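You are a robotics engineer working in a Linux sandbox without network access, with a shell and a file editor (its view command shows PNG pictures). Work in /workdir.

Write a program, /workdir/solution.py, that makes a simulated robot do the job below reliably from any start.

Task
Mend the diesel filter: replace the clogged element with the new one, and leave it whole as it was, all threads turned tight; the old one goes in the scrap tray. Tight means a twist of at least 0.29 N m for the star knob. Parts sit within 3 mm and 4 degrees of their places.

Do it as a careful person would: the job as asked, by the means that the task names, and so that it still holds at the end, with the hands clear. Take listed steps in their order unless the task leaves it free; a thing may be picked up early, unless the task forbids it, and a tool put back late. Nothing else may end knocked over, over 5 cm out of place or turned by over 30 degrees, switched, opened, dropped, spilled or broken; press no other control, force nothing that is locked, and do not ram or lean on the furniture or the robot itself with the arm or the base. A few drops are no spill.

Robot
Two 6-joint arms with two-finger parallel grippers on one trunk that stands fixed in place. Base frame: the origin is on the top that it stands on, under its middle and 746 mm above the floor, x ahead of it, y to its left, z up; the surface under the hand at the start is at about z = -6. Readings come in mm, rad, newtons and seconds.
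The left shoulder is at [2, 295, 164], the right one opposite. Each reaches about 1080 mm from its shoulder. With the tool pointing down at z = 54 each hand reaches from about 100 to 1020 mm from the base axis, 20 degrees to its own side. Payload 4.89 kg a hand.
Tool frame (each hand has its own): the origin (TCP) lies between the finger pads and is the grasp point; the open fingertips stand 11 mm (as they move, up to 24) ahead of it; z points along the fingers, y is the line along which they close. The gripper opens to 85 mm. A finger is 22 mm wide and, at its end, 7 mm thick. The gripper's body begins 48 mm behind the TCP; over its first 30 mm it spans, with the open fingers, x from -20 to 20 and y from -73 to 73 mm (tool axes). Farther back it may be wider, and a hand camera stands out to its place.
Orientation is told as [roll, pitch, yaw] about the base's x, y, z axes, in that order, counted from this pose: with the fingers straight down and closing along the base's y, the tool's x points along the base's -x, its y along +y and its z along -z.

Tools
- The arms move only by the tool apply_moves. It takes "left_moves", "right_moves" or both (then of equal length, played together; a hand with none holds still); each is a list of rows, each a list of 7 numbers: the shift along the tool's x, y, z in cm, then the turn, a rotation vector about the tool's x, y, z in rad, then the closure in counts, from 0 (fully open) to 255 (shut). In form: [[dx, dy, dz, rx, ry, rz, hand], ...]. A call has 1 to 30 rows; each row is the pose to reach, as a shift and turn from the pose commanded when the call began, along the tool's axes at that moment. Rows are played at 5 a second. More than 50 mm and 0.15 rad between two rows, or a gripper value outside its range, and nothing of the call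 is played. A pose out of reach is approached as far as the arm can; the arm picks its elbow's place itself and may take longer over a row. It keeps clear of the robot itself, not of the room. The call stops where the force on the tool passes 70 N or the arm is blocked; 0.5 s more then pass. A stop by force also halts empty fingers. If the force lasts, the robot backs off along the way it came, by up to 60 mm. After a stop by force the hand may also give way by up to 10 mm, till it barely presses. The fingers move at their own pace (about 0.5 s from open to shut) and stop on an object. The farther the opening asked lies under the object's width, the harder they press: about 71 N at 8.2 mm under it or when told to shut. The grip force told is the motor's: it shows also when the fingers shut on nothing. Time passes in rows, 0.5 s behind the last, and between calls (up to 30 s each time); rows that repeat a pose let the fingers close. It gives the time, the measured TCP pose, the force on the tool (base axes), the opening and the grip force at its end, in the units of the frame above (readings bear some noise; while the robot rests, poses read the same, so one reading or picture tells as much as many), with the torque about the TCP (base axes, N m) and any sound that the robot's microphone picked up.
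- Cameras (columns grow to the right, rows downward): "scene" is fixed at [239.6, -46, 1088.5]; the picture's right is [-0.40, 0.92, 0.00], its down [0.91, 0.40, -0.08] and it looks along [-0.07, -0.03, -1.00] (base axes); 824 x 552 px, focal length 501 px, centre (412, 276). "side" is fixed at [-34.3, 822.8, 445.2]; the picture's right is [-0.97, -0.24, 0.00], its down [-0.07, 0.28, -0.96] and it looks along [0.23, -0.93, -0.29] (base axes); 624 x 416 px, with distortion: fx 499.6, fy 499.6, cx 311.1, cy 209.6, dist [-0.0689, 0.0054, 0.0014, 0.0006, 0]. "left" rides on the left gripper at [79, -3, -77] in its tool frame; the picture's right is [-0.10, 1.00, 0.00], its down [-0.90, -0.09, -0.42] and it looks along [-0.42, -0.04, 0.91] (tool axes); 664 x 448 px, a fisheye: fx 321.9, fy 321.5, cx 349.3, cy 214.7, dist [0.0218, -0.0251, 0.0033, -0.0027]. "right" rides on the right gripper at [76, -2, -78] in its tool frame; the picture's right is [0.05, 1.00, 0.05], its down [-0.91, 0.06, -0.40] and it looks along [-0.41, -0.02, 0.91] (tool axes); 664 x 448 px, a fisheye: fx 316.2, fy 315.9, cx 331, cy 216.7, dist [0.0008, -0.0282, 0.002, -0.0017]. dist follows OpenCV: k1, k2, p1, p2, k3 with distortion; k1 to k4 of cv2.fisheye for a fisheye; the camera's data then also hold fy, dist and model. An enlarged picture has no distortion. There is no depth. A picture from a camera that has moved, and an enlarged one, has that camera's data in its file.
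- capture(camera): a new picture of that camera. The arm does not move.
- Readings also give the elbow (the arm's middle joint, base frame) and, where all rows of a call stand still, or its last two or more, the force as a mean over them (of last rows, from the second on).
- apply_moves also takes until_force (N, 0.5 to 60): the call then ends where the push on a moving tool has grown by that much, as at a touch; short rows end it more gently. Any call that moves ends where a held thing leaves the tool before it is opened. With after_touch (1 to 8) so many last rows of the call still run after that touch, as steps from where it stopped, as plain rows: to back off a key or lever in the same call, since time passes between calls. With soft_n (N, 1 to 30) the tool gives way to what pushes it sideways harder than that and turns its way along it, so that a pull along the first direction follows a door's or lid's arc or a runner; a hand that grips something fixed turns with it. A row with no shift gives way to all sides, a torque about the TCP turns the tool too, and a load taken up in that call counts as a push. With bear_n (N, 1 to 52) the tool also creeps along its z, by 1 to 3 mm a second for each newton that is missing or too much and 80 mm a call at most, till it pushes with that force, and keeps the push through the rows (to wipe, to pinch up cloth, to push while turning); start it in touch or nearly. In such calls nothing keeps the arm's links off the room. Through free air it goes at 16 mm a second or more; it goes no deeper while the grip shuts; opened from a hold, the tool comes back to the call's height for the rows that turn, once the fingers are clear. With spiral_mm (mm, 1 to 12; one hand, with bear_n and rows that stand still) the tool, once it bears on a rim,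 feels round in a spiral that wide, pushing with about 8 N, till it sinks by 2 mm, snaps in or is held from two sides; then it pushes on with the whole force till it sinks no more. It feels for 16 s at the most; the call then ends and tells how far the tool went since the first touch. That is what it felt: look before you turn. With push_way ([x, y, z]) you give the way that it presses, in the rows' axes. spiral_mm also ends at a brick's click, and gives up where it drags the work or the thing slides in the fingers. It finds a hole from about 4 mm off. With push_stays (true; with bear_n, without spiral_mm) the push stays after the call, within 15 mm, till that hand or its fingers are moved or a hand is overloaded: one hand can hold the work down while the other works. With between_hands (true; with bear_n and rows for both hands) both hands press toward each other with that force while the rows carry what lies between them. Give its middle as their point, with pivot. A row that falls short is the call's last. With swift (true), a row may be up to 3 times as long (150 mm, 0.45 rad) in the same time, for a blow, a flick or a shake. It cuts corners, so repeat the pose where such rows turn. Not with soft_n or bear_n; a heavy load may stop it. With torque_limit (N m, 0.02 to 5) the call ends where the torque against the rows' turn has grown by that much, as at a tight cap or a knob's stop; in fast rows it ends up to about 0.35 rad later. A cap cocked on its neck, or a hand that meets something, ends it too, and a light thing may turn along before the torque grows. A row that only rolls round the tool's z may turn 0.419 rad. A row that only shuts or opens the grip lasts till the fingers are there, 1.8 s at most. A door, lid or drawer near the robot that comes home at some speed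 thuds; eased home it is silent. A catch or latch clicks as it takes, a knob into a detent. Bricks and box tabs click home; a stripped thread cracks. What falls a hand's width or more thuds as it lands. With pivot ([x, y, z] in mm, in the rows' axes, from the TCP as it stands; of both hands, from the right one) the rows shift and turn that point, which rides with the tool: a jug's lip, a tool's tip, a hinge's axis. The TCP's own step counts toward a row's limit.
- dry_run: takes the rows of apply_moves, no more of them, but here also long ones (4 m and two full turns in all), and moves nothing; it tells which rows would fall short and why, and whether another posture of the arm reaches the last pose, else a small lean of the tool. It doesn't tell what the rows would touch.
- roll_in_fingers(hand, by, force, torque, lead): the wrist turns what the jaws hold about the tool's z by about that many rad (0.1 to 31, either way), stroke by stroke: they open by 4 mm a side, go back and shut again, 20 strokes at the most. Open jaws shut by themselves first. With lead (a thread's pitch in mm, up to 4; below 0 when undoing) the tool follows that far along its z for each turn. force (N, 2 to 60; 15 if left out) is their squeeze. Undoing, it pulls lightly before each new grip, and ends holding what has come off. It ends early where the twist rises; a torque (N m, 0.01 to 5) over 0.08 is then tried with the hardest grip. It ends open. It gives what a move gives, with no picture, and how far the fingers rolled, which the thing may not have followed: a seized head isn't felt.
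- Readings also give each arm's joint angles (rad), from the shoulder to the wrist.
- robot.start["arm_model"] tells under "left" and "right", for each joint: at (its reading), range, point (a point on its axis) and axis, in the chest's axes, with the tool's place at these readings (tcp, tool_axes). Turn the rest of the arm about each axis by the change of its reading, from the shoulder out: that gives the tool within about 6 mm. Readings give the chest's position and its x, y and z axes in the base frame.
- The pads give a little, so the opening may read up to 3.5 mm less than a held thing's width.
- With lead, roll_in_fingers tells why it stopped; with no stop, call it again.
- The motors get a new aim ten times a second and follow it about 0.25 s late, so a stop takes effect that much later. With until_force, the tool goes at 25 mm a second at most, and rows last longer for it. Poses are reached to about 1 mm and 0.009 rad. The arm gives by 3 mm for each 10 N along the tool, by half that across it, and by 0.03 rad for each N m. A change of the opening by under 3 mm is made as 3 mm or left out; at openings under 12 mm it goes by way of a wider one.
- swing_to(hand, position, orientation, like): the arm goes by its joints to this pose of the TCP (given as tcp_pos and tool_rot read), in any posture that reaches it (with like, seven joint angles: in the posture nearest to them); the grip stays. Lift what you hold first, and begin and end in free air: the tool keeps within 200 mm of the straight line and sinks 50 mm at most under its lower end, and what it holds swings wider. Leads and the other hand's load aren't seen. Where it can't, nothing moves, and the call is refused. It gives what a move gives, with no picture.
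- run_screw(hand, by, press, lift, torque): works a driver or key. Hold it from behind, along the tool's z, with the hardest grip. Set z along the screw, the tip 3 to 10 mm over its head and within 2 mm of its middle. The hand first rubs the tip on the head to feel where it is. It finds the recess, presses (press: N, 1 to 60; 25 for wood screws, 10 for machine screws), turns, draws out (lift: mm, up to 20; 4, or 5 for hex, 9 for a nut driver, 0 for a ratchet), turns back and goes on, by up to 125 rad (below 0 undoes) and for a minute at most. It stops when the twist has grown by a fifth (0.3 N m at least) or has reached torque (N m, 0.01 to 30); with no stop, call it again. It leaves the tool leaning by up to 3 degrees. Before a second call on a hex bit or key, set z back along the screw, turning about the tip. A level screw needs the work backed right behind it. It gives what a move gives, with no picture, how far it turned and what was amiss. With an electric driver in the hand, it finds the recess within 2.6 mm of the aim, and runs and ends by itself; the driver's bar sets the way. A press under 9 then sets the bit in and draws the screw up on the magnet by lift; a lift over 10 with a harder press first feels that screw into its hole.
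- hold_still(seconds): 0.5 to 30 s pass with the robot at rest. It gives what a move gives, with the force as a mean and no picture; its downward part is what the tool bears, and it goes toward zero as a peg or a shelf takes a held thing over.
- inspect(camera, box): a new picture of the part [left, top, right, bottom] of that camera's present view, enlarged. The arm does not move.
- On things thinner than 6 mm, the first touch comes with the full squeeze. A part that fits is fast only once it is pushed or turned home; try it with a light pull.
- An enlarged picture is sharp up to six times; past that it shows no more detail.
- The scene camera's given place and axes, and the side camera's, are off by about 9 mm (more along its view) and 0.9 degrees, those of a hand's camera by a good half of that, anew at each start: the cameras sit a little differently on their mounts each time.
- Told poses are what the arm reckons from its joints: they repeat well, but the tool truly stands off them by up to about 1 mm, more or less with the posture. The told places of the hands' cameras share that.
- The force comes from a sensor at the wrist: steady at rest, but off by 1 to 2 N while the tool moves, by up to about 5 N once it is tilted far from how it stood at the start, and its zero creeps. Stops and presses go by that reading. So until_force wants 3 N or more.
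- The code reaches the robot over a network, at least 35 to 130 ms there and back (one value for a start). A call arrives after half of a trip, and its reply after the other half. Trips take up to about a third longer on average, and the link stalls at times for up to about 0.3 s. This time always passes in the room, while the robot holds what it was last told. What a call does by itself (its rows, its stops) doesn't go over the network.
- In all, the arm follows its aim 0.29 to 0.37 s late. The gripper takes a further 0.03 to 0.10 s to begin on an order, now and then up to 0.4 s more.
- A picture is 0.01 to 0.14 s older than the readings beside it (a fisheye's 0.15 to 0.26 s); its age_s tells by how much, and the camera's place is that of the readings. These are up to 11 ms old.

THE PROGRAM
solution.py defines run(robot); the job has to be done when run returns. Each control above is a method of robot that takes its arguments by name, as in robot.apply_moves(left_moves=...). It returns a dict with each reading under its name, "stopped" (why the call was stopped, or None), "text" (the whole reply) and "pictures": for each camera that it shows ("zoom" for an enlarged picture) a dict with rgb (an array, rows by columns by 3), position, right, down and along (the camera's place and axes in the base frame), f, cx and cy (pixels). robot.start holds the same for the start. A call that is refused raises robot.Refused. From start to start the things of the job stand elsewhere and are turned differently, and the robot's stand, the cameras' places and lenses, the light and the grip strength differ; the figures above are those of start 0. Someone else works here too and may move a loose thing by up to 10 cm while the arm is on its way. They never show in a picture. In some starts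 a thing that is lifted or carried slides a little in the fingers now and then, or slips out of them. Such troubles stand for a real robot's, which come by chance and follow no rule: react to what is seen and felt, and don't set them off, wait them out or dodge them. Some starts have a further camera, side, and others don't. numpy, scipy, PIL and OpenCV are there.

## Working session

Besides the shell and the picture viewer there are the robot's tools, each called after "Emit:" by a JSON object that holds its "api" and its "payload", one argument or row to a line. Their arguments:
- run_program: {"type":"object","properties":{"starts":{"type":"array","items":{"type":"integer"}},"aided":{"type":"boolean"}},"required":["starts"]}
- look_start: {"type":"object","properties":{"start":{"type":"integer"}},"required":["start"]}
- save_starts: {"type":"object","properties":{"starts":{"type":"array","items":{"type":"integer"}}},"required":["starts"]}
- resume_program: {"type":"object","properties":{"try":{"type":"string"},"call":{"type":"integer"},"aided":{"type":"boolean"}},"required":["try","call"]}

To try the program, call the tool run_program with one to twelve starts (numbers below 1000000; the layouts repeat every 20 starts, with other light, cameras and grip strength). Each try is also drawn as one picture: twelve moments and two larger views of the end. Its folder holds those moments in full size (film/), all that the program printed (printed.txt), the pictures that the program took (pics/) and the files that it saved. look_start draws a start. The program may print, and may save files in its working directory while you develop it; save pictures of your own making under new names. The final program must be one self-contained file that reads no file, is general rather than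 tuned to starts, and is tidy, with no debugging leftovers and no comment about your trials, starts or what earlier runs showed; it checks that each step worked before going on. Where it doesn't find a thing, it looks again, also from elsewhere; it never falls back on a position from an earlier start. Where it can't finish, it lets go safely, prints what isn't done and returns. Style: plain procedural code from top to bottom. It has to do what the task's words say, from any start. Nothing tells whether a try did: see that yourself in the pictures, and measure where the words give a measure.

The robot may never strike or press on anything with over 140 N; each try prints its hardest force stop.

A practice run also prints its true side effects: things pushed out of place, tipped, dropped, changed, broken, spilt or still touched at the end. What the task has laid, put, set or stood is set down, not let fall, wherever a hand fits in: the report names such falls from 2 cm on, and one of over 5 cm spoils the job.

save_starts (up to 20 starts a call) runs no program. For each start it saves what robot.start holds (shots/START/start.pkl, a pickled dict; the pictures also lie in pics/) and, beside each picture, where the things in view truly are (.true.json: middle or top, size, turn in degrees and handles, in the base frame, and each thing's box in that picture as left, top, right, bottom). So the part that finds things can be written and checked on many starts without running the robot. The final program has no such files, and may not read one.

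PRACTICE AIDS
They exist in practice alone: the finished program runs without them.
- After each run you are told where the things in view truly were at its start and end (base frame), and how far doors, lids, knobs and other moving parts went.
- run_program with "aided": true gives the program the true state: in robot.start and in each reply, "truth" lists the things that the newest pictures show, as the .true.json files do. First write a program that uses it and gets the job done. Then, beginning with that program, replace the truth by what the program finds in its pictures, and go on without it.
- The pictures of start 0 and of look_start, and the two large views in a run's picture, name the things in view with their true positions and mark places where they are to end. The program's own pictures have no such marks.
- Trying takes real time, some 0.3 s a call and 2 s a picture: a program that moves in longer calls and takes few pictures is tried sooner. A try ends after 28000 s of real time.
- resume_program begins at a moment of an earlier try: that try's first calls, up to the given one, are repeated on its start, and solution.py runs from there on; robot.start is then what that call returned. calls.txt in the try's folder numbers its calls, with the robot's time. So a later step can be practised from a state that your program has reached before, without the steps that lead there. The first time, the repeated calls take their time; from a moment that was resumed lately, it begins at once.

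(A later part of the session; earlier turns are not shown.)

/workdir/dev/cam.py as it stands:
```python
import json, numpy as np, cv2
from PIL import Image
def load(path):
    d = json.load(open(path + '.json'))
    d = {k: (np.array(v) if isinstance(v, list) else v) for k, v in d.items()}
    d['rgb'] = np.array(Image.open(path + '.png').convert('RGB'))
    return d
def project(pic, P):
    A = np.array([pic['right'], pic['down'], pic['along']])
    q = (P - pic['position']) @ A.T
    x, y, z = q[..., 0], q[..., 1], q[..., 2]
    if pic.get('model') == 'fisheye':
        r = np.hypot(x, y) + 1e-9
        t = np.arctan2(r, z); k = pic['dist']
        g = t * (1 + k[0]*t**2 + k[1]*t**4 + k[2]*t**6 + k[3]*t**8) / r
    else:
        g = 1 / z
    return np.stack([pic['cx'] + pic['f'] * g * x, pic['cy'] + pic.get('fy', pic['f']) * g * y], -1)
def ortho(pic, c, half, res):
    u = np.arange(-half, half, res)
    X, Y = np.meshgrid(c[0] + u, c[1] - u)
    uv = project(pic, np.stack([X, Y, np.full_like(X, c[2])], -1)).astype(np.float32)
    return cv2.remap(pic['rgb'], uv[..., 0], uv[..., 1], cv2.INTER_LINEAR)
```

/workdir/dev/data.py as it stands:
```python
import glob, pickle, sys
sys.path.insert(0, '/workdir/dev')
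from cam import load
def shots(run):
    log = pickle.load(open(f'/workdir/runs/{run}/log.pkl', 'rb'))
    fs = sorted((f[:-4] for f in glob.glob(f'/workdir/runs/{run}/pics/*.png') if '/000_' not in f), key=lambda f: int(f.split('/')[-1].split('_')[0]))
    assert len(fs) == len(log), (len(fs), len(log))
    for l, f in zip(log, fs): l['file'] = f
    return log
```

```bash
cd /workdir; ls -la . src dev runs; cat src/10_shapes.py
```

```text
.:
total 36
drwxr-xr-x  8 agent agent 4096 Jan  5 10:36 .
drwxr-xr-x 22 root  root  4096 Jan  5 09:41 ..
drwxr-xr-x  2 agent agent 4096 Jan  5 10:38 dev
drwxr-xr-x  2 agent agent 4096 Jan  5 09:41 pics
drwxr-xr-x 11 agent agent 4096 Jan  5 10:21 runs
drwxr-xr-x 22 agent agent 4096 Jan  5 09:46 shots
-rw-r--r--  1 agent agent 3787 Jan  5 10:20 solution.py
drwxr-xr-x  2 agent agent 4096 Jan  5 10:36 src
drwxr-xr-x  3 agent agent 4096 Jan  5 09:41 start0

dev:
total 14824
drwxr-xr-x 2 agent agent    4096 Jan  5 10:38 .
drwxr-xr-x 8 agent agent    4096 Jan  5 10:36 ..
-rw-r--r-- 1 agent agent 1864356 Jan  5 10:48 a.png
-rw-r--r-- 1 agent agent  939959 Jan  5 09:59 b.png
-rw-r--r-- 1 agent agent    2047 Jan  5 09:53 base.py
-rw-r--r-- 1 agent agent     645 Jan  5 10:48 cal.pkl
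-rw-r--r-- 1 agent agent    1018 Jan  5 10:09 cam.py
-rw-r--r-- 1 agent agent     425 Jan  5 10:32 data.py
-rw-r--r-- 1 agent agent    1494 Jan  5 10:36 lib.py
-rw-r--r-- 1 agent agent 2393584 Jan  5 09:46 m0.png
-rw-r--r-- 1 agent agent 2522620 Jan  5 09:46 m1.png
-rw-r--r-- 1 agent agent 2615722 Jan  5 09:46 m2.png
-rw-r--r-- 1 agent agent 2359313 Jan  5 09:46 m3.png
-rw-r--r-- 1 agent agent 2420326 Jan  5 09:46 m4.png
-rw-r--r-- 1 agent agent     510 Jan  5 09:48 mont.py
-rw-r--r-- 1 agent agent     169 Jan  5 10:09 t1.py
-rw-r--r-- 1 agent agent    2971 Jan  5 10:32 t2.py
-rw-r--r-- 1 agent agent    2413 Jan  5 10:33 t3.py
-rw-r--r-- 1 agent agent    1220 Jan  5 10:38 t4.py

runs:
total 44
drwxr-xr-x 11 agent agent 4096 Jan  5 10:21 .
drwxr-xr-x  8 agent agent 4096 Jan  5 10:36 ..
drwxr-xr-x  4 agent agent 4096 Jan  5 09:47 002_start0
drwxr-xr-x  4 agent agent 4096 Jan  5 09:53 003_start0
drwxr-xr-x  4 agent agent 4096 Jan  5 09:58 004_start0
drwxr-xr-x  4 agent agent 4096 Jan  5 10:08 005_start0
drwxr-xr-x  4 agent agent 4096 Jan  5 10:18 006_start1
drwxr-xr-x  4 agent agent 4096 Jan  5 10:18 006_start2
drwxr-xr-x  4 agent agent 4096 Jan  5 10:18 006_start7
drwxr-xr-x  4 agent agent 4096 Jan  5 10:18 006_start8
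drwxr-xr-x  4 agent agent 4096 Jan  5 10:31 007_start8

src:
total 32
drwxr-xr-x 2 agent agent  4096 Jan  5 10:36 .
drwxr-xr-x 8 agent agent  4096 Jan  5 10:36 ..
-rw-r--r-- 1 agent agent  6508 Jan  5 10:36 10_shapes.py
-rw-r--r-- 1 agent agent 13176 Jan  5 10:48 20_vision.py
"""Replace the diesel filter's element.

The knob and the cover are taken off and laid aside, the clogged element goes
to the scrap tray, and the new element, the cover and the knob go on in turn.
Things are found by fitting their outlines to the hand camera's pictures.
Lengths are in mm, angles in rad, in the base frame unless said otherwise.
"""
import cv2
import numpy as np
from scipy.optimize import least_squares
from scipy.spatial.transform import Rotation

X, Y, Z = np.eye(3)
UPRIGHT = np.eye(3)
LOBE = 2 * np.pi / 7

# What the program has learnt so far about the robot and the work.
S = {}


class Failed(Exception):
    """A step cannot be finished."""


class Slipped(Exception):
    """The held part has left the fingers."""


def turned(vector):
    return Rotation.from_rotvec(vector).as_matrix()


def turn_of(matrix):
    return Rotation.from_matrix(matrix).as_rotvec()


def length(v):
    return np.linalg.norm(v, axis=-1)


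def unit(v):
    return v / (length(v)[..., None] + 1e-9)


def wrapped(angle, period=2 * np.pi):
    return (angle + period / 2) % period - period / 2


def toward(angle):
    return np.stack([np.cos(angle), np.sin(angle), 0 * angle], -1)


def bearing(v):
    return np.arctan2(v[1], v[0])


def at_height(p, z):
    return np.array([p[0], p[1], z])


def grid(xs, ys, zs):
    return np.stack(np.meshgrid(xs, ys, zs, indexing='ij'), -1).astype(float)


# ---------------------------------------------------------------- shapes
# A shape stands on its origin with its axis along z, at nominal size.
#   edges: rows of point and tangent
#   solids: rows of lower z, upper z, lower radius, upper radius, bore radius
#   spots: rows of point, outward normal and colour

TABLE, RED, GOLD, LIGHT, GREY, DARK, OTHER = range(7)


def ring(radius, z):
    a = np.linspace(0, 2 * np.pi, int(np.clip(1.3 * radius, 12, 48)), endpoint=False)
    return np.hstack([radius * toward(a) + z * Z, toward(a + np.pi / 2)])


def line(a, b, n):
    t = (np.arange(n)[:, None] + 1) / (n + 1)
    return np.hstack([a + t * (b - a), np.tile(unit(b - a), (n, 1))])


def star(z):
    rows = []
    for k in range(7):
        corners = [r * toward(a + k * LOBE) + z * Z
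                   for r, a in ((20.9, 0.091), (17, 0.370), (17, 0.527), (20.9, 0.807))]
        rows += [line(a, b, n) for a, b, n in zip(corners, corners[1:], (3, 1, 3))]
    return np.vstack(rows)


def rectangle(half_x, half_y, z):
    c = np.array([[half_x, half_y, z], [-half_x, half_y, z],
                  [-half_x, -half_y, z], [half_x, -half_y, z]])
    return np.vstack([line(c[k - 1], c[k], 14) for k in range(4)])


def spots(radius, z, facing, colour):
    """Spots round a ring that face up (1), down (-1) or outward (0)."""
    out = toward(np.linspace(0, 2 * np.pi, 10, endpoint=False))
    normal = out * (facing == 0) + facing * Z
    return np.hstack([radius * out + z * Z, normal, np.full((10, 1), colour)])


def make_shape(edges, solids, spot_rows, symmetry=0.0):
    solids = np.array(solids, float)
    return {'edges': np.vstack(edges), 'solids': solids, 'spots': np.vstack(spot_rows),
            'height': solids[:, 1].max(), 'radius': solids[:, 2:4].max(), 'symmetry': symmetry}


def element_shape(cap, paper):
    return make_shape(
        [ring(28.4, 84), ring(9.1, 84), ring(28.4, 0), ring(9.1, 0)],
        [(0, 84, 28.2, 28.2, 0)],
        [spots(19, 84, 1, cap), spots(4, 84, 1, DARK), spots(19, 0, -1, cap),
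         spots(4, 0, -1, DARK), spots(27, 22, 0, paper), spots(27, 62, 0, paper)])


SHAPES = {
    'housing': make_shape(
        [ring(35.2, 93), ring(45.6, 86), ring(3, 161)],
        [(83, 86, 45.4, 45.4, 35), (86, 93, 40, 39, 35.5), (35, 161, 3, 3, 0)],
        [spots(41, 90, 1, GREY), spots(22, 93, 1, GREY), spots(60, 8, 1, OTHER)]),
    'old element': element_shape(OTHER, DARK),
    'new element': element_shape(LIGHT, GOLD),
    'cover': make_shape(
        [ring(45.3, 0), ring(44.5, 33), ring(38.6, 39.5), ring(20.2, 39.5),
         ring(17.5, 55.3), ring(4.25, 55.5)],
        [(0, 33, 45.3, 44.5, 0), (33, 39.5, 44.5, 38.6, 0), (39.5, 55.3, 18.1, 17.6, 0)],
        [spots(11, 55.5, 1, GREY), spots(26, 39.5, 1, GREY), spots(39, 39.5, 1, GREY),
         spots(44, 12, 0, GREY), spots(15, 0, -1, GREY), spots(38, 0, -1, GREY)]),
    'knob': make_shape(
        [star(23.8), star(7.5), ring(4.5, 23.8)],
        [(0, 7.5, 11, 11, 0), (7.5, 23.8, 18, 18, 0)],
        [spots(9, 23.8, 1, RED), spots(15, 23.8, 1, RED), spots(17, 15, 0, RED),
         spots(15, 7.5, -1, RED), spots(8, 0, -1, GOLD)], LOBE),
}

# Height of each part's foot over the housing's foot when it is in place.
SEATS = {'housing': 0.0, 'old element': 34.0, 'new element': 34.0, 'cover': 86.2, 'knob': 142.0}


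def stacked(names):
    """One shape for the housing with these parts in their seats."""
    edges, solids, spot_rows = [], [], []
    for name in ['housing'] + names:
        shape, z = SHAPES[name], SEATS[name]
        edges.append(shape['edges'] + [0, 0, z, 0, 0, 0])
        solids.append(shape['solids'] + [z, z, 0, 0, 0])
        spot_rows.append(shape['spots'] + [0, 0, z, 0, 0, 0, 0])
    solids, spot_rows = np.vstack(solids), np.vstack(spot_rows)
    open_spots = ~shadowed(solids, spot_rows[:, :3] + 2 * spot_rows[:, 3:6], 1000 * Z)
    return make_shape(edges, solids, [spot_rows[open_spots]], LOBE if 'knob' in names else 0.0)


def shadowed(solids, points, eye):
    """Which points the solids hide from the eye (all in the shape's frame)."""
    steps = np.concatenate([np.arange(1.5, 20, 1.5), np.arange(20, 130, 4)])
    rays = points[:, None] + unit(eye - points)[:, None] * steps[:, None]
    radius, z = length(rays[..., :2]), rays[..., 2]
    hit = np.zeros(len(points), bool)
    for z0, z1, r0, r1, bore in solids:
        outer = r0 + (r1 - r0) * (z - z0) / (z1 - z0)
        hit |= ((z > z0) & (z < z1) & (radius < outer - 0.05) & (radius >= bore)).any(1)
    return hit


def outline(shape, p, R, eye):
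    """The edges and side contours of a shape that show from the eye."""
    eye = (eye - p) @ R / S['scale']
    rows = [shape['edges']]
    for z0, z1, r0, r1, _ in shape['solids']:
        if z1 - z0 > 20 and 10 < r0 < length(eye[:2]) - 25:
            for side in (-1, 1):
                out = toward(bearing(eye) + side * np.arccos(r0 / length(eye[:2])))
                rows.append(line(r0 * out + z0 * Z, r1 * out + z1 * Z, int((z1 - z0) / 6)))
    rows = np.vstack(rows)
    return rows[~shadowed(shape['solids'], rows[:, :3], eye)]
```

```bash
cd /workdir; cat src/20_vision.py; cat dev/lib.py; cat dev/t4.py
```

```text
# ---------------------------------------------------------------- pictures

def project(view, points):
    """Pixels of points in a fisheye picture; far outside it if out of sight."""
    q = (points - view['eye']) @ view['axes'].T
    r = np.hypot(q[..., 0], q[..., 1]) + 1e-9
    t = np.arctan2(r, q[..., 2])
    k1, k2, k3, k4 = view['dist']
    t2 = t * t
    bent = np.where(t < 1.4, t * (1 + t2 * (k1 + t2 * (k2 + t2 * (k3 + t2 * k4)))), 2 * t)
    return view['centre'] + view['focal'] * q[..., :2] * (bent / r)[..., None]


def lookup(image, pixels, *channel):
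    u = np.clip(np.rint(pixels[..., 0]).astype(int), 0, image.shape[1] - 1)
    v = np.clip(np.rint(pixels[..., 1]).astype(int), 0, image.shape[0] - 1)
    return image[(v, u, *channel)]


def camera_of(picture, fix):
    """The camera's geometry with a fix: shift, turn and change of focal length."""
    axes = np.array([picture['right'], picture['down'], picture['along']])
    return {'eye': picture['position'] + fix[:3] @ axes, 'axes': turned(fix[3:6]).T @ axes,
            'focal': np.array([picture['f'], picture['fy']]) * (1 + fix[6]),
            'centre': np.array([picture['cx'], picture['cy']]), 'dist': picture['dist']}


def tip_reach(width):
    """How far the fingertips stand ahead of the TCP at this opening."""
    return 24 - 13 * (max(width, 0) / 85) ** 2.7


def blank_out(view, points):
    hull = cv2.convexHull(project(view, points.reshape(-1, 3)).astype(np.int32))
    cv2.fillConvexPoly(view['seen'], hull, 0)
    cv2.polylines(view['seen'], [hull], True, 0, 5)


def ramp(value, low, high):
    return np.clip((value - low) / (high - low), 0, 1)


def colour_maps(image, seen):
    """How well each pixel fits each colour, judged against the blue table."""
    r, g, b = np.moveaxis(cv2.GaussianBlur(image, (0, 0), 1.0), 2, 0)
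    total = r + g + b + 12
    blue, green = (b - r) / total, (2 * g - r - b) / total
    lit = (seen > 0) & (total > 100)
    table = lit & (blue >= np.percentile(blue[lit], 60))
    warm = np.median(blue[table]) - blue
    green_off = np.abs(green - np.median(green[table]))
    bright = total / np.median(total[table])
    hue = (g - b) / (np.maximum(r - b, 0) + 4)
    is_table = ramp(np.abs(warm), 0.075, 0.045) * ramp(green_off, 0.10, 0.06) * ramp(bright, 0.2, 0.35)
    vivid = ramp(-blue, 0.10, 0.20) * ramp(warm, 0.22, 0.32)
    red = vivid * ramp((r - g) / total, 0.12, 0.2)
    gold = vivid * ramp(hue, 0.3, 0.45)
    grey = (1 - is_table) * (1 - vivid) * ramp(green - np.median(green[table]), 0.14, 0.06)
    light = (1 - is_table) * (1 - vivid) * ramp(bright, 0.75, 1.0)
    return np.stack([is_table, red, gold, light, grey, ramp(bright, 0.65, 0.4), 1 - is_table], -1)


def edge_directions(image):
    """Cosine and sine of twice the edge normal's angle, fading out at the noise level."""
    gx, gy = cv2.Sobel(image, -1, 1, 0) / 8, cv2.Sobel(image, -1, 0, 1) / 8
    xx, xy, yy = (cv2.GaussianBlur((a * b).sum(2), (0, 0), 0.8)
                  for a, b in ((gx, gx), (gx, gy), (gy, gy)))
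    noise = float(np.median(xx + yy)) + 0.05
    return np.stack([xx - yy, 2 * xy], -1) / (xx + yy + 3 * noise)[..., None], np.sqrt(noise)


def make_view(picture, fix, tcp, tool, width):
    view = camera_of(picture, fix)
    image = cv2.GaussianBlur(picture['rgb'].astype(np.float32), (0, 0), 0.8)
    v, u = np.indices(image.shape[:2])
    in_circle = length(np.stack([u, v], -1) - view['centre']) < 0.475 * image.shape[1]
    view['seen'] = np.pad(in_circle[3:-3, 3:-3], 3).astype(np.uint8)
    tip, half = tip_reach(width), width / 2
    for side in (-1, 1):
        for xs, ys, zs in (((-11, 11), (half + 0.5, half + 8), (tip - 40, tip)),
                           ((-15, 15), (half - 2, half + 26), (tip - 66, tip - 40)),
                           ((-20, 20), (0, half + 30), (-70, tip - 66))):
            box = grid(np.linspace(*xs, 3), side * np.linspace(*ys, 4), np.linspace(*zs, 4))
            blank_out(view, tcp + box @ tool.T)
    view['directions'], view['noise'] = edge_directions(image)
    view.update(picture=picture, image=image, colours=colour_maps(image, view['seen']))
    return view


# ---------------------------------------------------------------- fitting

def placed(rows, p, R):
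    """Points and directions of a shape's rows at a pose."""
    return p + S['scale'] * rows[:, :3] @ R.T, rows[:, 3:6] @ R.T


def pixels_and_normals(view, points, tangents):
    pixels = project(view, points)
    along = unit(project(view, points + 0.3 * tangents) - pixels)
    return pixels, along[:, ::-1] * [1, -1]


def seen_mean(values, weights, least):
    """Weighted mean that falls off when less than the least weight is in sight."""
    return (values * weights).sum(-1) / np.maximum(weights.sum(-1), least + 1e-6)


def colour_scores(view, shape, places, R):
    """How well the colours fit the shape at each of the places."""
    points, normals = placed(shape['spots'], places[:, None], R)
    facing = ramp((unit(view['eye'] - points) * normals).sum(-1), 0.15, 0.4)
    pixels = project(view, points)
    fits = lookup(view['colours'], pixels, shape['spots'][:, 6].astype(int))
    return seen_mean(fits, facing * lookup(view['seen'], pixels), 0.6 * facing.sum(-1))


def clear_around(view, shape, places, R):
    """The share of bare table seen round the shape at each of the places."""
    middle = places + R[:, 2] * shape['height'] * S['scale'] / 2
    size = 1.15 * np.hypot(shape['radius'], shape['height'] / 2) + 4
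    radius = size * view['focal'][0] / length(middle - view['eye'])
    circle = toward(np.linspace(0, 2 * np.pi, 12, endpoint=False))[:, :2]
    pixels = project(view, middle)[:, None] + radius[:, None, None] * circle
    return seen_mean(lookup(view['colours'], pixels, TABLE), lookup(view['seen'], pixels), 4)


def edge_scores(view, shape, places, R):
    """How well the picture's edges line up with the shape at each of some nearby places."""
    middle = places.mean(0)
    rows = outline(shape, middle, R, view['eye'])
    points, tangents = placed(rows[::1 + len(rows) // 130], middle, R)
    _, n = pixels_and_normals(view, points, tangents)
    wanted = np.stack([n[:, 0] ** 2 - n[:, 1] ** 2, 2 * n[:, 0] * n[:, 1]], -1)
    pixels = project(view, points + (places - middle)[:, None])
    fits = (lookup(view['directions'], pixels) * wanted).sum(-1)
    return seen_mean(fits, lookup(view['seen'], pixels), 0.55 * len(points))


def nearest_edges(view, points, tangents, reach):
    """For each outline point the best edge across it: pixel, normal and weight."""
    pixels, normals = pixels_and_normals(view, points, tangents)
    offsets = np.arange(-reach - 1.5, reach + 1.6, 0.5)
    across = pixels[:, None] + normals[:, None] * offsets[:, None]
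    along = (normals[:, ::-1] * [1, -1])[:, None]
    profile = sum(cv2.remap(view['image'], (across + k * along).astype(np.float32), None,
                            cv2.INTER_LINEAR, borderMode=cv2.BORDER_REPLICATE)
                  for k in (-1.2, 0, 1.2)) / 3
    slope = length(profile[:, 2:] - profile[:, :-2])
    before, here, after = slope[:, :-2], slope[:, 1:-1], slope[:, 2:]
    offsets = offsets[2:-2]
    merit = np.sqrt(here) * (here >= before) * (here > after) * np.exp(-0.7 * (offsets / reach) ** 2)
    best = np.arange(len(points)), merit.argmax(1)
    bend = before[best] - 2 * here[best] + after[best] - 1e-6
    shift = offsets[best[1]] + 0.25 * np.clip((before[best] - after[best]) / bend, -1, 1)
    weight = ramp(here[best] / view['noise'], 0.9, 3.0) * (merit[best] > 0) * lookup(view['seen'], pixels)
    return pixels + normals * shift[:, None], normals, weight


def misfit(view, points, edges):
    pixels, normals, weight = edges
    return ((project(view, points) - pixels) * normals).sum(1) * weight


def quality(view, shape, p, R):
    """From 0 to about 0.9: how surely the picture shows the shape at this pose."""
    points, tangents = placed(outline(shape, p, R, view['eye']), p, R)
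    pixels, _, weight = nearest_edges(view, points, tangents, 2.0)
    own = project(view, points)
    close = seen_mean(ramp(length(pixels - own), 2.0, 1.0) * (weight > 0.15),
                      lookup(view['seen'], own), 0.55 * len(points))
    edges = (close + edge_scores(view, shape, p[None], R)[0]) / 2
    return edges * ramp(colour_scores(view, shape, p[None], R)[0], 0.1, 0.7)


def refine(view, shape, p, R, freedom):
    """Settle a pose on the picture's edges; freedom is the play in x, y, z and about them."""
    freedom = np.array(freedom, float)
    top = R[:, 2] * shape['height'] * S['scale']

    def pose(x):
        turn = turned(x[3:] * freedom[3:])
        return p + x[:3] * freedom[:3] + top - turn @ top, turn @ R

    x = np.zeros(6)
    for reach in (3.5, 2.5, 2.0, 1.5):
        rows = outline(shape, *pose(x), view['eye'])
        edges = nearest_edges(view, *placed(rows, *pose(x)), reach)
        x = least_squares(lambda y: np.append(misfit(view, placed(rows, *pose(y))[0], edges), y),
                          x, loss='soft_l1', f_scale=0.6, max_nfev=8).x
    return pose(x)


def best_of(view, shape, poses, shifts):
    """Of these poses, each moved by each of the shifts, the one that lines up best."""
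    tries = []
    for p, R in poses:
        scores = edge_scores(view, shape, p + shifts, R)
        tries.append((scores.max(), p + shifts[scores.argmax()], R))
    return max(tries, key=lambda t: t[0])[1:]


def settle(view, shape, p, R, span, turns=(0.0,), play=0.3):
    """The best pose within a span sideways, some turns about z and a play in height."""
    middle = R[:, 2] * shape['height'] * S['scale'] / 2
    ray = p + middle + abs(middle[2]) * Z - view['eye']
    step = 2.0 * max(length(ray), 90) / view['focal'][0]
    offsets = np.linspace(-span, span, 2 * int(span / step) + 3)
    shifts = grid(offsets, offsets, [0]).reshape(-1, 3)
    if play > 1:
        depths = np.linspace(-3 * play, 3 * play, 2 * int(play / step) + 3)
        p, R = best_of(view, shape, [(p + d * unit(ray), R) for d in depths], shifts)
    spins = [turned(angle * Z) for angle in turns]
    p, R = best_of(view, shape, [(p + middle - A @ middle, A @ R) for A in spins], shifts)
    p, R = refine(view, shape, p, R, [4, 4, play, 0, 0, 0.2 if len(turns) > 1 else 0])
    return quality(view, shape, p, R), p, R


def turns_for(shape, R):
    """The turns about z to try for a shape in this attitude: coarse ones and fine ones."""
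    if abs(R[2, 2]) < 0.99:
        return np.linspace(0, 2 * np.pi, 18, endpoint=False), np.linspace(-0.24, 0.24, 7)
    if shape['symmetry']:
        return [0.0], np.linspace(-0.5, 0.5, 10, endpoint=False) * shape['symmetry']
    return [0.0], [0.0]


def search(view, shape, centre, span, R=UPRIGHT, play=0.3):
    """Likely poses of a shape within a span of the centre, at its height, best first."""
    step = shape['radius'] / 7
    offsets = np.arange(-span, span + step, step)
    middles = centre + grid(offsets, offsets, [0]).reshape(-1, 3)
    half = shape['height'] * S['scale'] / 2
    pixels = project(view, middles + R[2, 2] * half * Z)
    middles = middles[(lookup(view['colours'], pixels, TABLE) < 0.7) & (lookup(view['seen'], pixels) > 0)]
    if not len(middles):
        return []
    coarse, fine = turns_for(shape, R)
    attitudes = [turned(angle * Z) @ R for angle in coarse]
    feet = [middles - at_height(A[:, 2] * half, 0) for A in attitudes]
    scores = np.array([colour_scores(view, shape, f, A) for f, A in zip(feet, attitudes)])
    scores *= 0.7 + 0.3 * clear_around(view, shape, feet[0], attitudes[0])
    found = []
    while len(found) < 8 and scores.max() > 0.42 and all(f[0] < 0.75 for f in found):
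        k, i = np.unravel_index(scores.argmax(), scores.shape)
        found.append(settle(view, shape, feet[k][i], attitudes[k], 2.2 * step, fine, play))
        scores[:, length(middles - middles[i]) < 3 * step] = 0
    return sorted(found, key=lambda f: -f[0])


def fit_camera(views, shape, poses):
    """Fit the camera's fix, the shape's pose and the parts' size to several views of it.

    Each view comes with the pose at which the shape appears in it.
    """
    p, R = poses[0]
    spread = np.array([5, 5, 6, 0.01, 0.01, 0.01, 0.01, 30, 30, 30, 0.3, 0.1])
    rows = [outline(shape, *pose, view['eye']) for view, pose in zip(views, poses)]
    edges = [nearest_edges(view, *placed(r, *pose), 2.5) for view, r, pose in zip(views, rows, poses)]

    def model(x):
        y = x * spread
        A = turned(y[10] * Z) @ R
        cameras = [{**view, **camera_of(view['picture'], y[:7])} for view in views]
        return [(camera, *placed(r * np.repeat([1 + y[11], 1], 3), p + y[7:10], A))
                for camera, r in zip(cameras, rows)]

    def errors(x):
        return np.concatenate([misfit(c, points, e) for (c, points, _), e in zip(model(x), edges)] + [x])

    x = np.zeros(12)
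    for reach in (3.0, 2.5, 2.0, 1.5, 1.5):
        x = least_squares(errors, x, loss='soft_l1', f_scale=0.6, max_nfev=20).x
        edges = [nearest_edges(*fitted, reach) for fitted in model(x)]
    y = x * spread
    return y[:7], p + y[7:10], turned(y[10] * Z) @ R, S['scale'] * (1 + y[11])


import glob, sys, pickle, time
sys.path.insert(0, '/workdir/dev')
from data import shots
from cam import load
from PIL import Image
for f in sorted(glob.glob('/workdir/src/*.py')): exec(compile(open(f).read(), f, 'exec'))
np.set_printoptions(precision=2, suppress=True, linewidth=200)
NAMES = {'housing': 'diesel filter housing', 'old element': 'clogged element', 'new element': 'element', 'cover': 'filter cover', 'knob': 'star knob'}
def view_of(l, fix=np.zeros(7)):
    return make_view(load(l['file']), fix, *l['pose'], l['width'])
def true_p(l, name):
    t = l['truth'][NAMES[name]]; p = np.array([*t['centre'][:2], t['foot_top_z'][0]])
    if name == 'knob': p += 0.6 * toward(np.radians(t['yaw']))
    return p
def draw(view, fits=(), mask=True):
    im = view['picture']['rgb'].copy()
    if mask: im[view['seen'] == 0] = im[view['seen'] == 0] // 2 + np.array([60, 0, 60], np.uint8)
    im = cv2.resize(im, None, fx=2, fy=2, interpolation=cv2.INTER_CUBIC)
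    for shape, p, R in fits:
        for u in project(view, placed(outline(shape, p, R, view['eye']), p, R)[0]):
            cv2.circle(im, tuple(int(v) for v in np.rint(u * 2 + 0.5)), 1, (0, 255, 0), -1)
    return im
def sheet(ims, cols, w, out='/workdir/dev/a.png'):
    ims = [cv2.resize(i, (w, i.shape[0] * w // i.shape[1]), interpolation=cv2.INTER_AREA) for i in ims]
    while len(ims) % cols: ims.append(0 * ims[0])
    Image.fromarray(np.vstack([np.hstack(ims[k:k + cols]) for k in range(0, len(ims), cols)])).save(out)
exec(open('/workdir/dev/lib.py').read())
ims=[]; CAL={}
for st in (1,2,7,8):
    L=shots(f'006_start{st}'); S['scale']=1.0
    full=stacked(['old element','cover','knob']); s=L[0]['truth'][NAMES['housing']]['size'][0]/169
    print('== start',st)
    for l in L[:2]:
        v=view_of(l); t=time.time()
        f=search(v,full,np.array([300,-50,-5.]),450,play=9); print(' survey',[round(x[0],2) for x in f],f[0][1]-true_p(l,'housing'),round(time.time()-t,1))
    views=[];poses=[]
    for l in L:
        if l['label']!='calib': continue
        v=view_of(l); f=search(v,full,at_height(true_p(l,'housing'),-5),25,R=poses[0][1] if poses else UPRIGHT,play=9); views.append(v); poses.append(f[0][1:])
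        print('  %.2f'%f[0][0],f[0][1]-true_p(l,'housing'),end='')
    t=time.time(); fix,p,R,S['scale']=fit_camera(views,full,poses); print('\n cal',fix[:3],np.degrees(fix[3:6]),'f %.4f'%fix[6],p-true_p(L[0],'housing'),'scale %.4f'%(S['scale']/s),round(time.time()-t,1))
    CAL[st]=(fix,S['scale'],p[2])
    vs=[view_of(l,fix) for l in L if l['label']=='calib']; print('  q',np.array([quality(v,full,p,R) for v in vs]))
    ims.append(draw(vs[1],[(full,p,R)]))
pickle.dump(CAL,open('dev/cal.pkl','wb'))
sheet(ims,2,800)
```

```bash
cd /workdir; cat solution.py
```

```text
import pickle
import numpy as np
import cv2
from scipy.spatial.transform import Rotation as Rot

R0 = np.diag([-1.0, 1.0, -1.0])
S = {}
def rot_of(rpy): return Rot.from_euler('xyz', rpy).as_matrix() @ R0
def rpy_of(R): return Rot.from_matrix(R @ R0).as_euler('xyz')
def down(yaw): return rot_of([0, 0, yaw])
def note(r, tag=''):
    S['r'] = r
    return r
def pose(h):
    r = S['r']
    return np.array(r[h + '_tcp_pos'], float), rot_of(r[h + '_tool_rot'])
def show(h, tag=''):
    r = S['r']
    print(tag, 't', r['time_s'], h, r[h+'_tcp_pos'], r[h+'_tool_rot'], 'F', r[h+'_force'], 'T', r[h+'_wrist_torque'], 'w', r[h+'_width'], r[h+'_grip_force'], 'stop', r['stopped'])
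def rows_to(h, p, R, grip, step=40., turn=0.14):
    p0, Ra = pose(h)
    d = Ra.T @ (np.asarray(p, float) - p0)
    w = Rot.from_matrix(Ra.T @ R).as_rotvec()
    n = int(max(1, np.ceil(np.linalg.norm(d) / step), np.ceil(np.linalg.norm(w) / turn)))
    return [[*(d * k / n / 10), *(w * k / n), grip] for k in range(1, n + 1)]
def move(robot, h, p, R=None, grip=None, step=40., **kw):
    if R is None: R = pose(h)[1]
    if grip is not None: S[h] = grip
    rows = rows_to(h, p, R, S.get(h, 0), step)
    while len(rows) > 30:
        note(robot.apply_moves(**{h + '_moves': rows[:30]}, **kw))
        rows = rows_to(h, p, R, S.get(h, 0), step)
    return note(robot.apply_moves(**{h + '_moves': rows}, **kw))
def grip(robot, h, g):
    S[h] = g
    return note(robot.apply_moves(**{h + '_moves': [[0]*6 + [g]]}))
def truth(r):
    return {t['name']: t for t in r['truth']}
def keep(name, obj):
    pickle.dump(obj, open(name + '.pkl', 'wb'))
def extra(r):
    return ' | '.join(l for l in r['text'].split('\n') if not l.startswith(('left_','right_','chest','time_s')))
def tr(robot, cam='left'):
    r = robot.capture(camera=cam)
    print('   ', [(t['name'][-12:], t.get('centre'), t['yaw'], t.get('tilt'), t.get('foot_top_z')) for t in r['truth'] if any(w in t['name'] for w in ('knob','cover','housing','element')) and 'carton' not in t['name']])
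    return truth(r)

import sys
def run(robot):
    sys.stdout = open('out.txt', 'w', buffering=1)
    note(robot.hold_still(seconds=0.5))
    h = 'left'; S[h] = 255; T = {}
    H = 'diesel filter housing'
    def st():
        T.update(truth(robot.capture(camera=h)))
        print('    ', [(T[n]['centre'], T[n]['yaw']) for n in (H, 'filter cover', 'star knob')])
    def turn(a, step=0.4, g=255, **kw):
        m = int(abs(a) / step) + 1
        r = note(robot.apply_moves(left_moves=[[0,0,0,0,0,a * k / m, g] for k in range(1, m + 1)], **kw))
        if g == 255: show(h, 'turned %.2f' % a)
        return r
    st()
    A = 5 * 2 * np.pi / 7
    def regrip(a):
        z = pose(h)[0]; R = pose(h)[1]
        note(robot.apply_moves(left_moves=[[0]*6+[255]]*5, bear_n=1)); show(h, 'eased')
        grip(robot, h, 85); show(h, 'open'); turn(-a, g=85); st()
        move(robot, h, [*z[:2], T['star knob']['foot_top_z'][1] + 6], down(rpy_of(pose(h)[1])[2])); grip(robot, h, 255); show(h, 'gripped')
    for i in range(5):
        y0 = S['r']['left_joint angles'][6]
        note(robot.apply_moves(left_moves=[[0]*6+[255]]*4, bear_n=15)); show(h, 'press')
        r = turn(A, 0.15, bear_n=15, torque_limit=0.15)
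        d = abs(S['r']['left_joint angles'][6] - y0); print('turned by', d)
        if r['stopped']: break
        regrip(A)
    st()
    regrip(np.round(d / (A / 5)) * A / 5)
    for tq in (0.15, 0.2, 0.25, 0.3, 0.35, 0.4, 0.45, 0.5, 0.6, 0.7, 0.8, 1.0, 1.2):
        turn(-0.03)
        note(robot.apply_moves(left_moves=[[0]*6+[255]]*4, bear_n=15)); show(h, 'press')
        y0 = S['r']['left_joint angles'][6]
        r = turn(0.58, 0.02, bear_n=15, torque_limit=tq); print('LIMIT', tq, S['r']['left_joint angles'][6] - y0, extra(r)[60:]); st()
```

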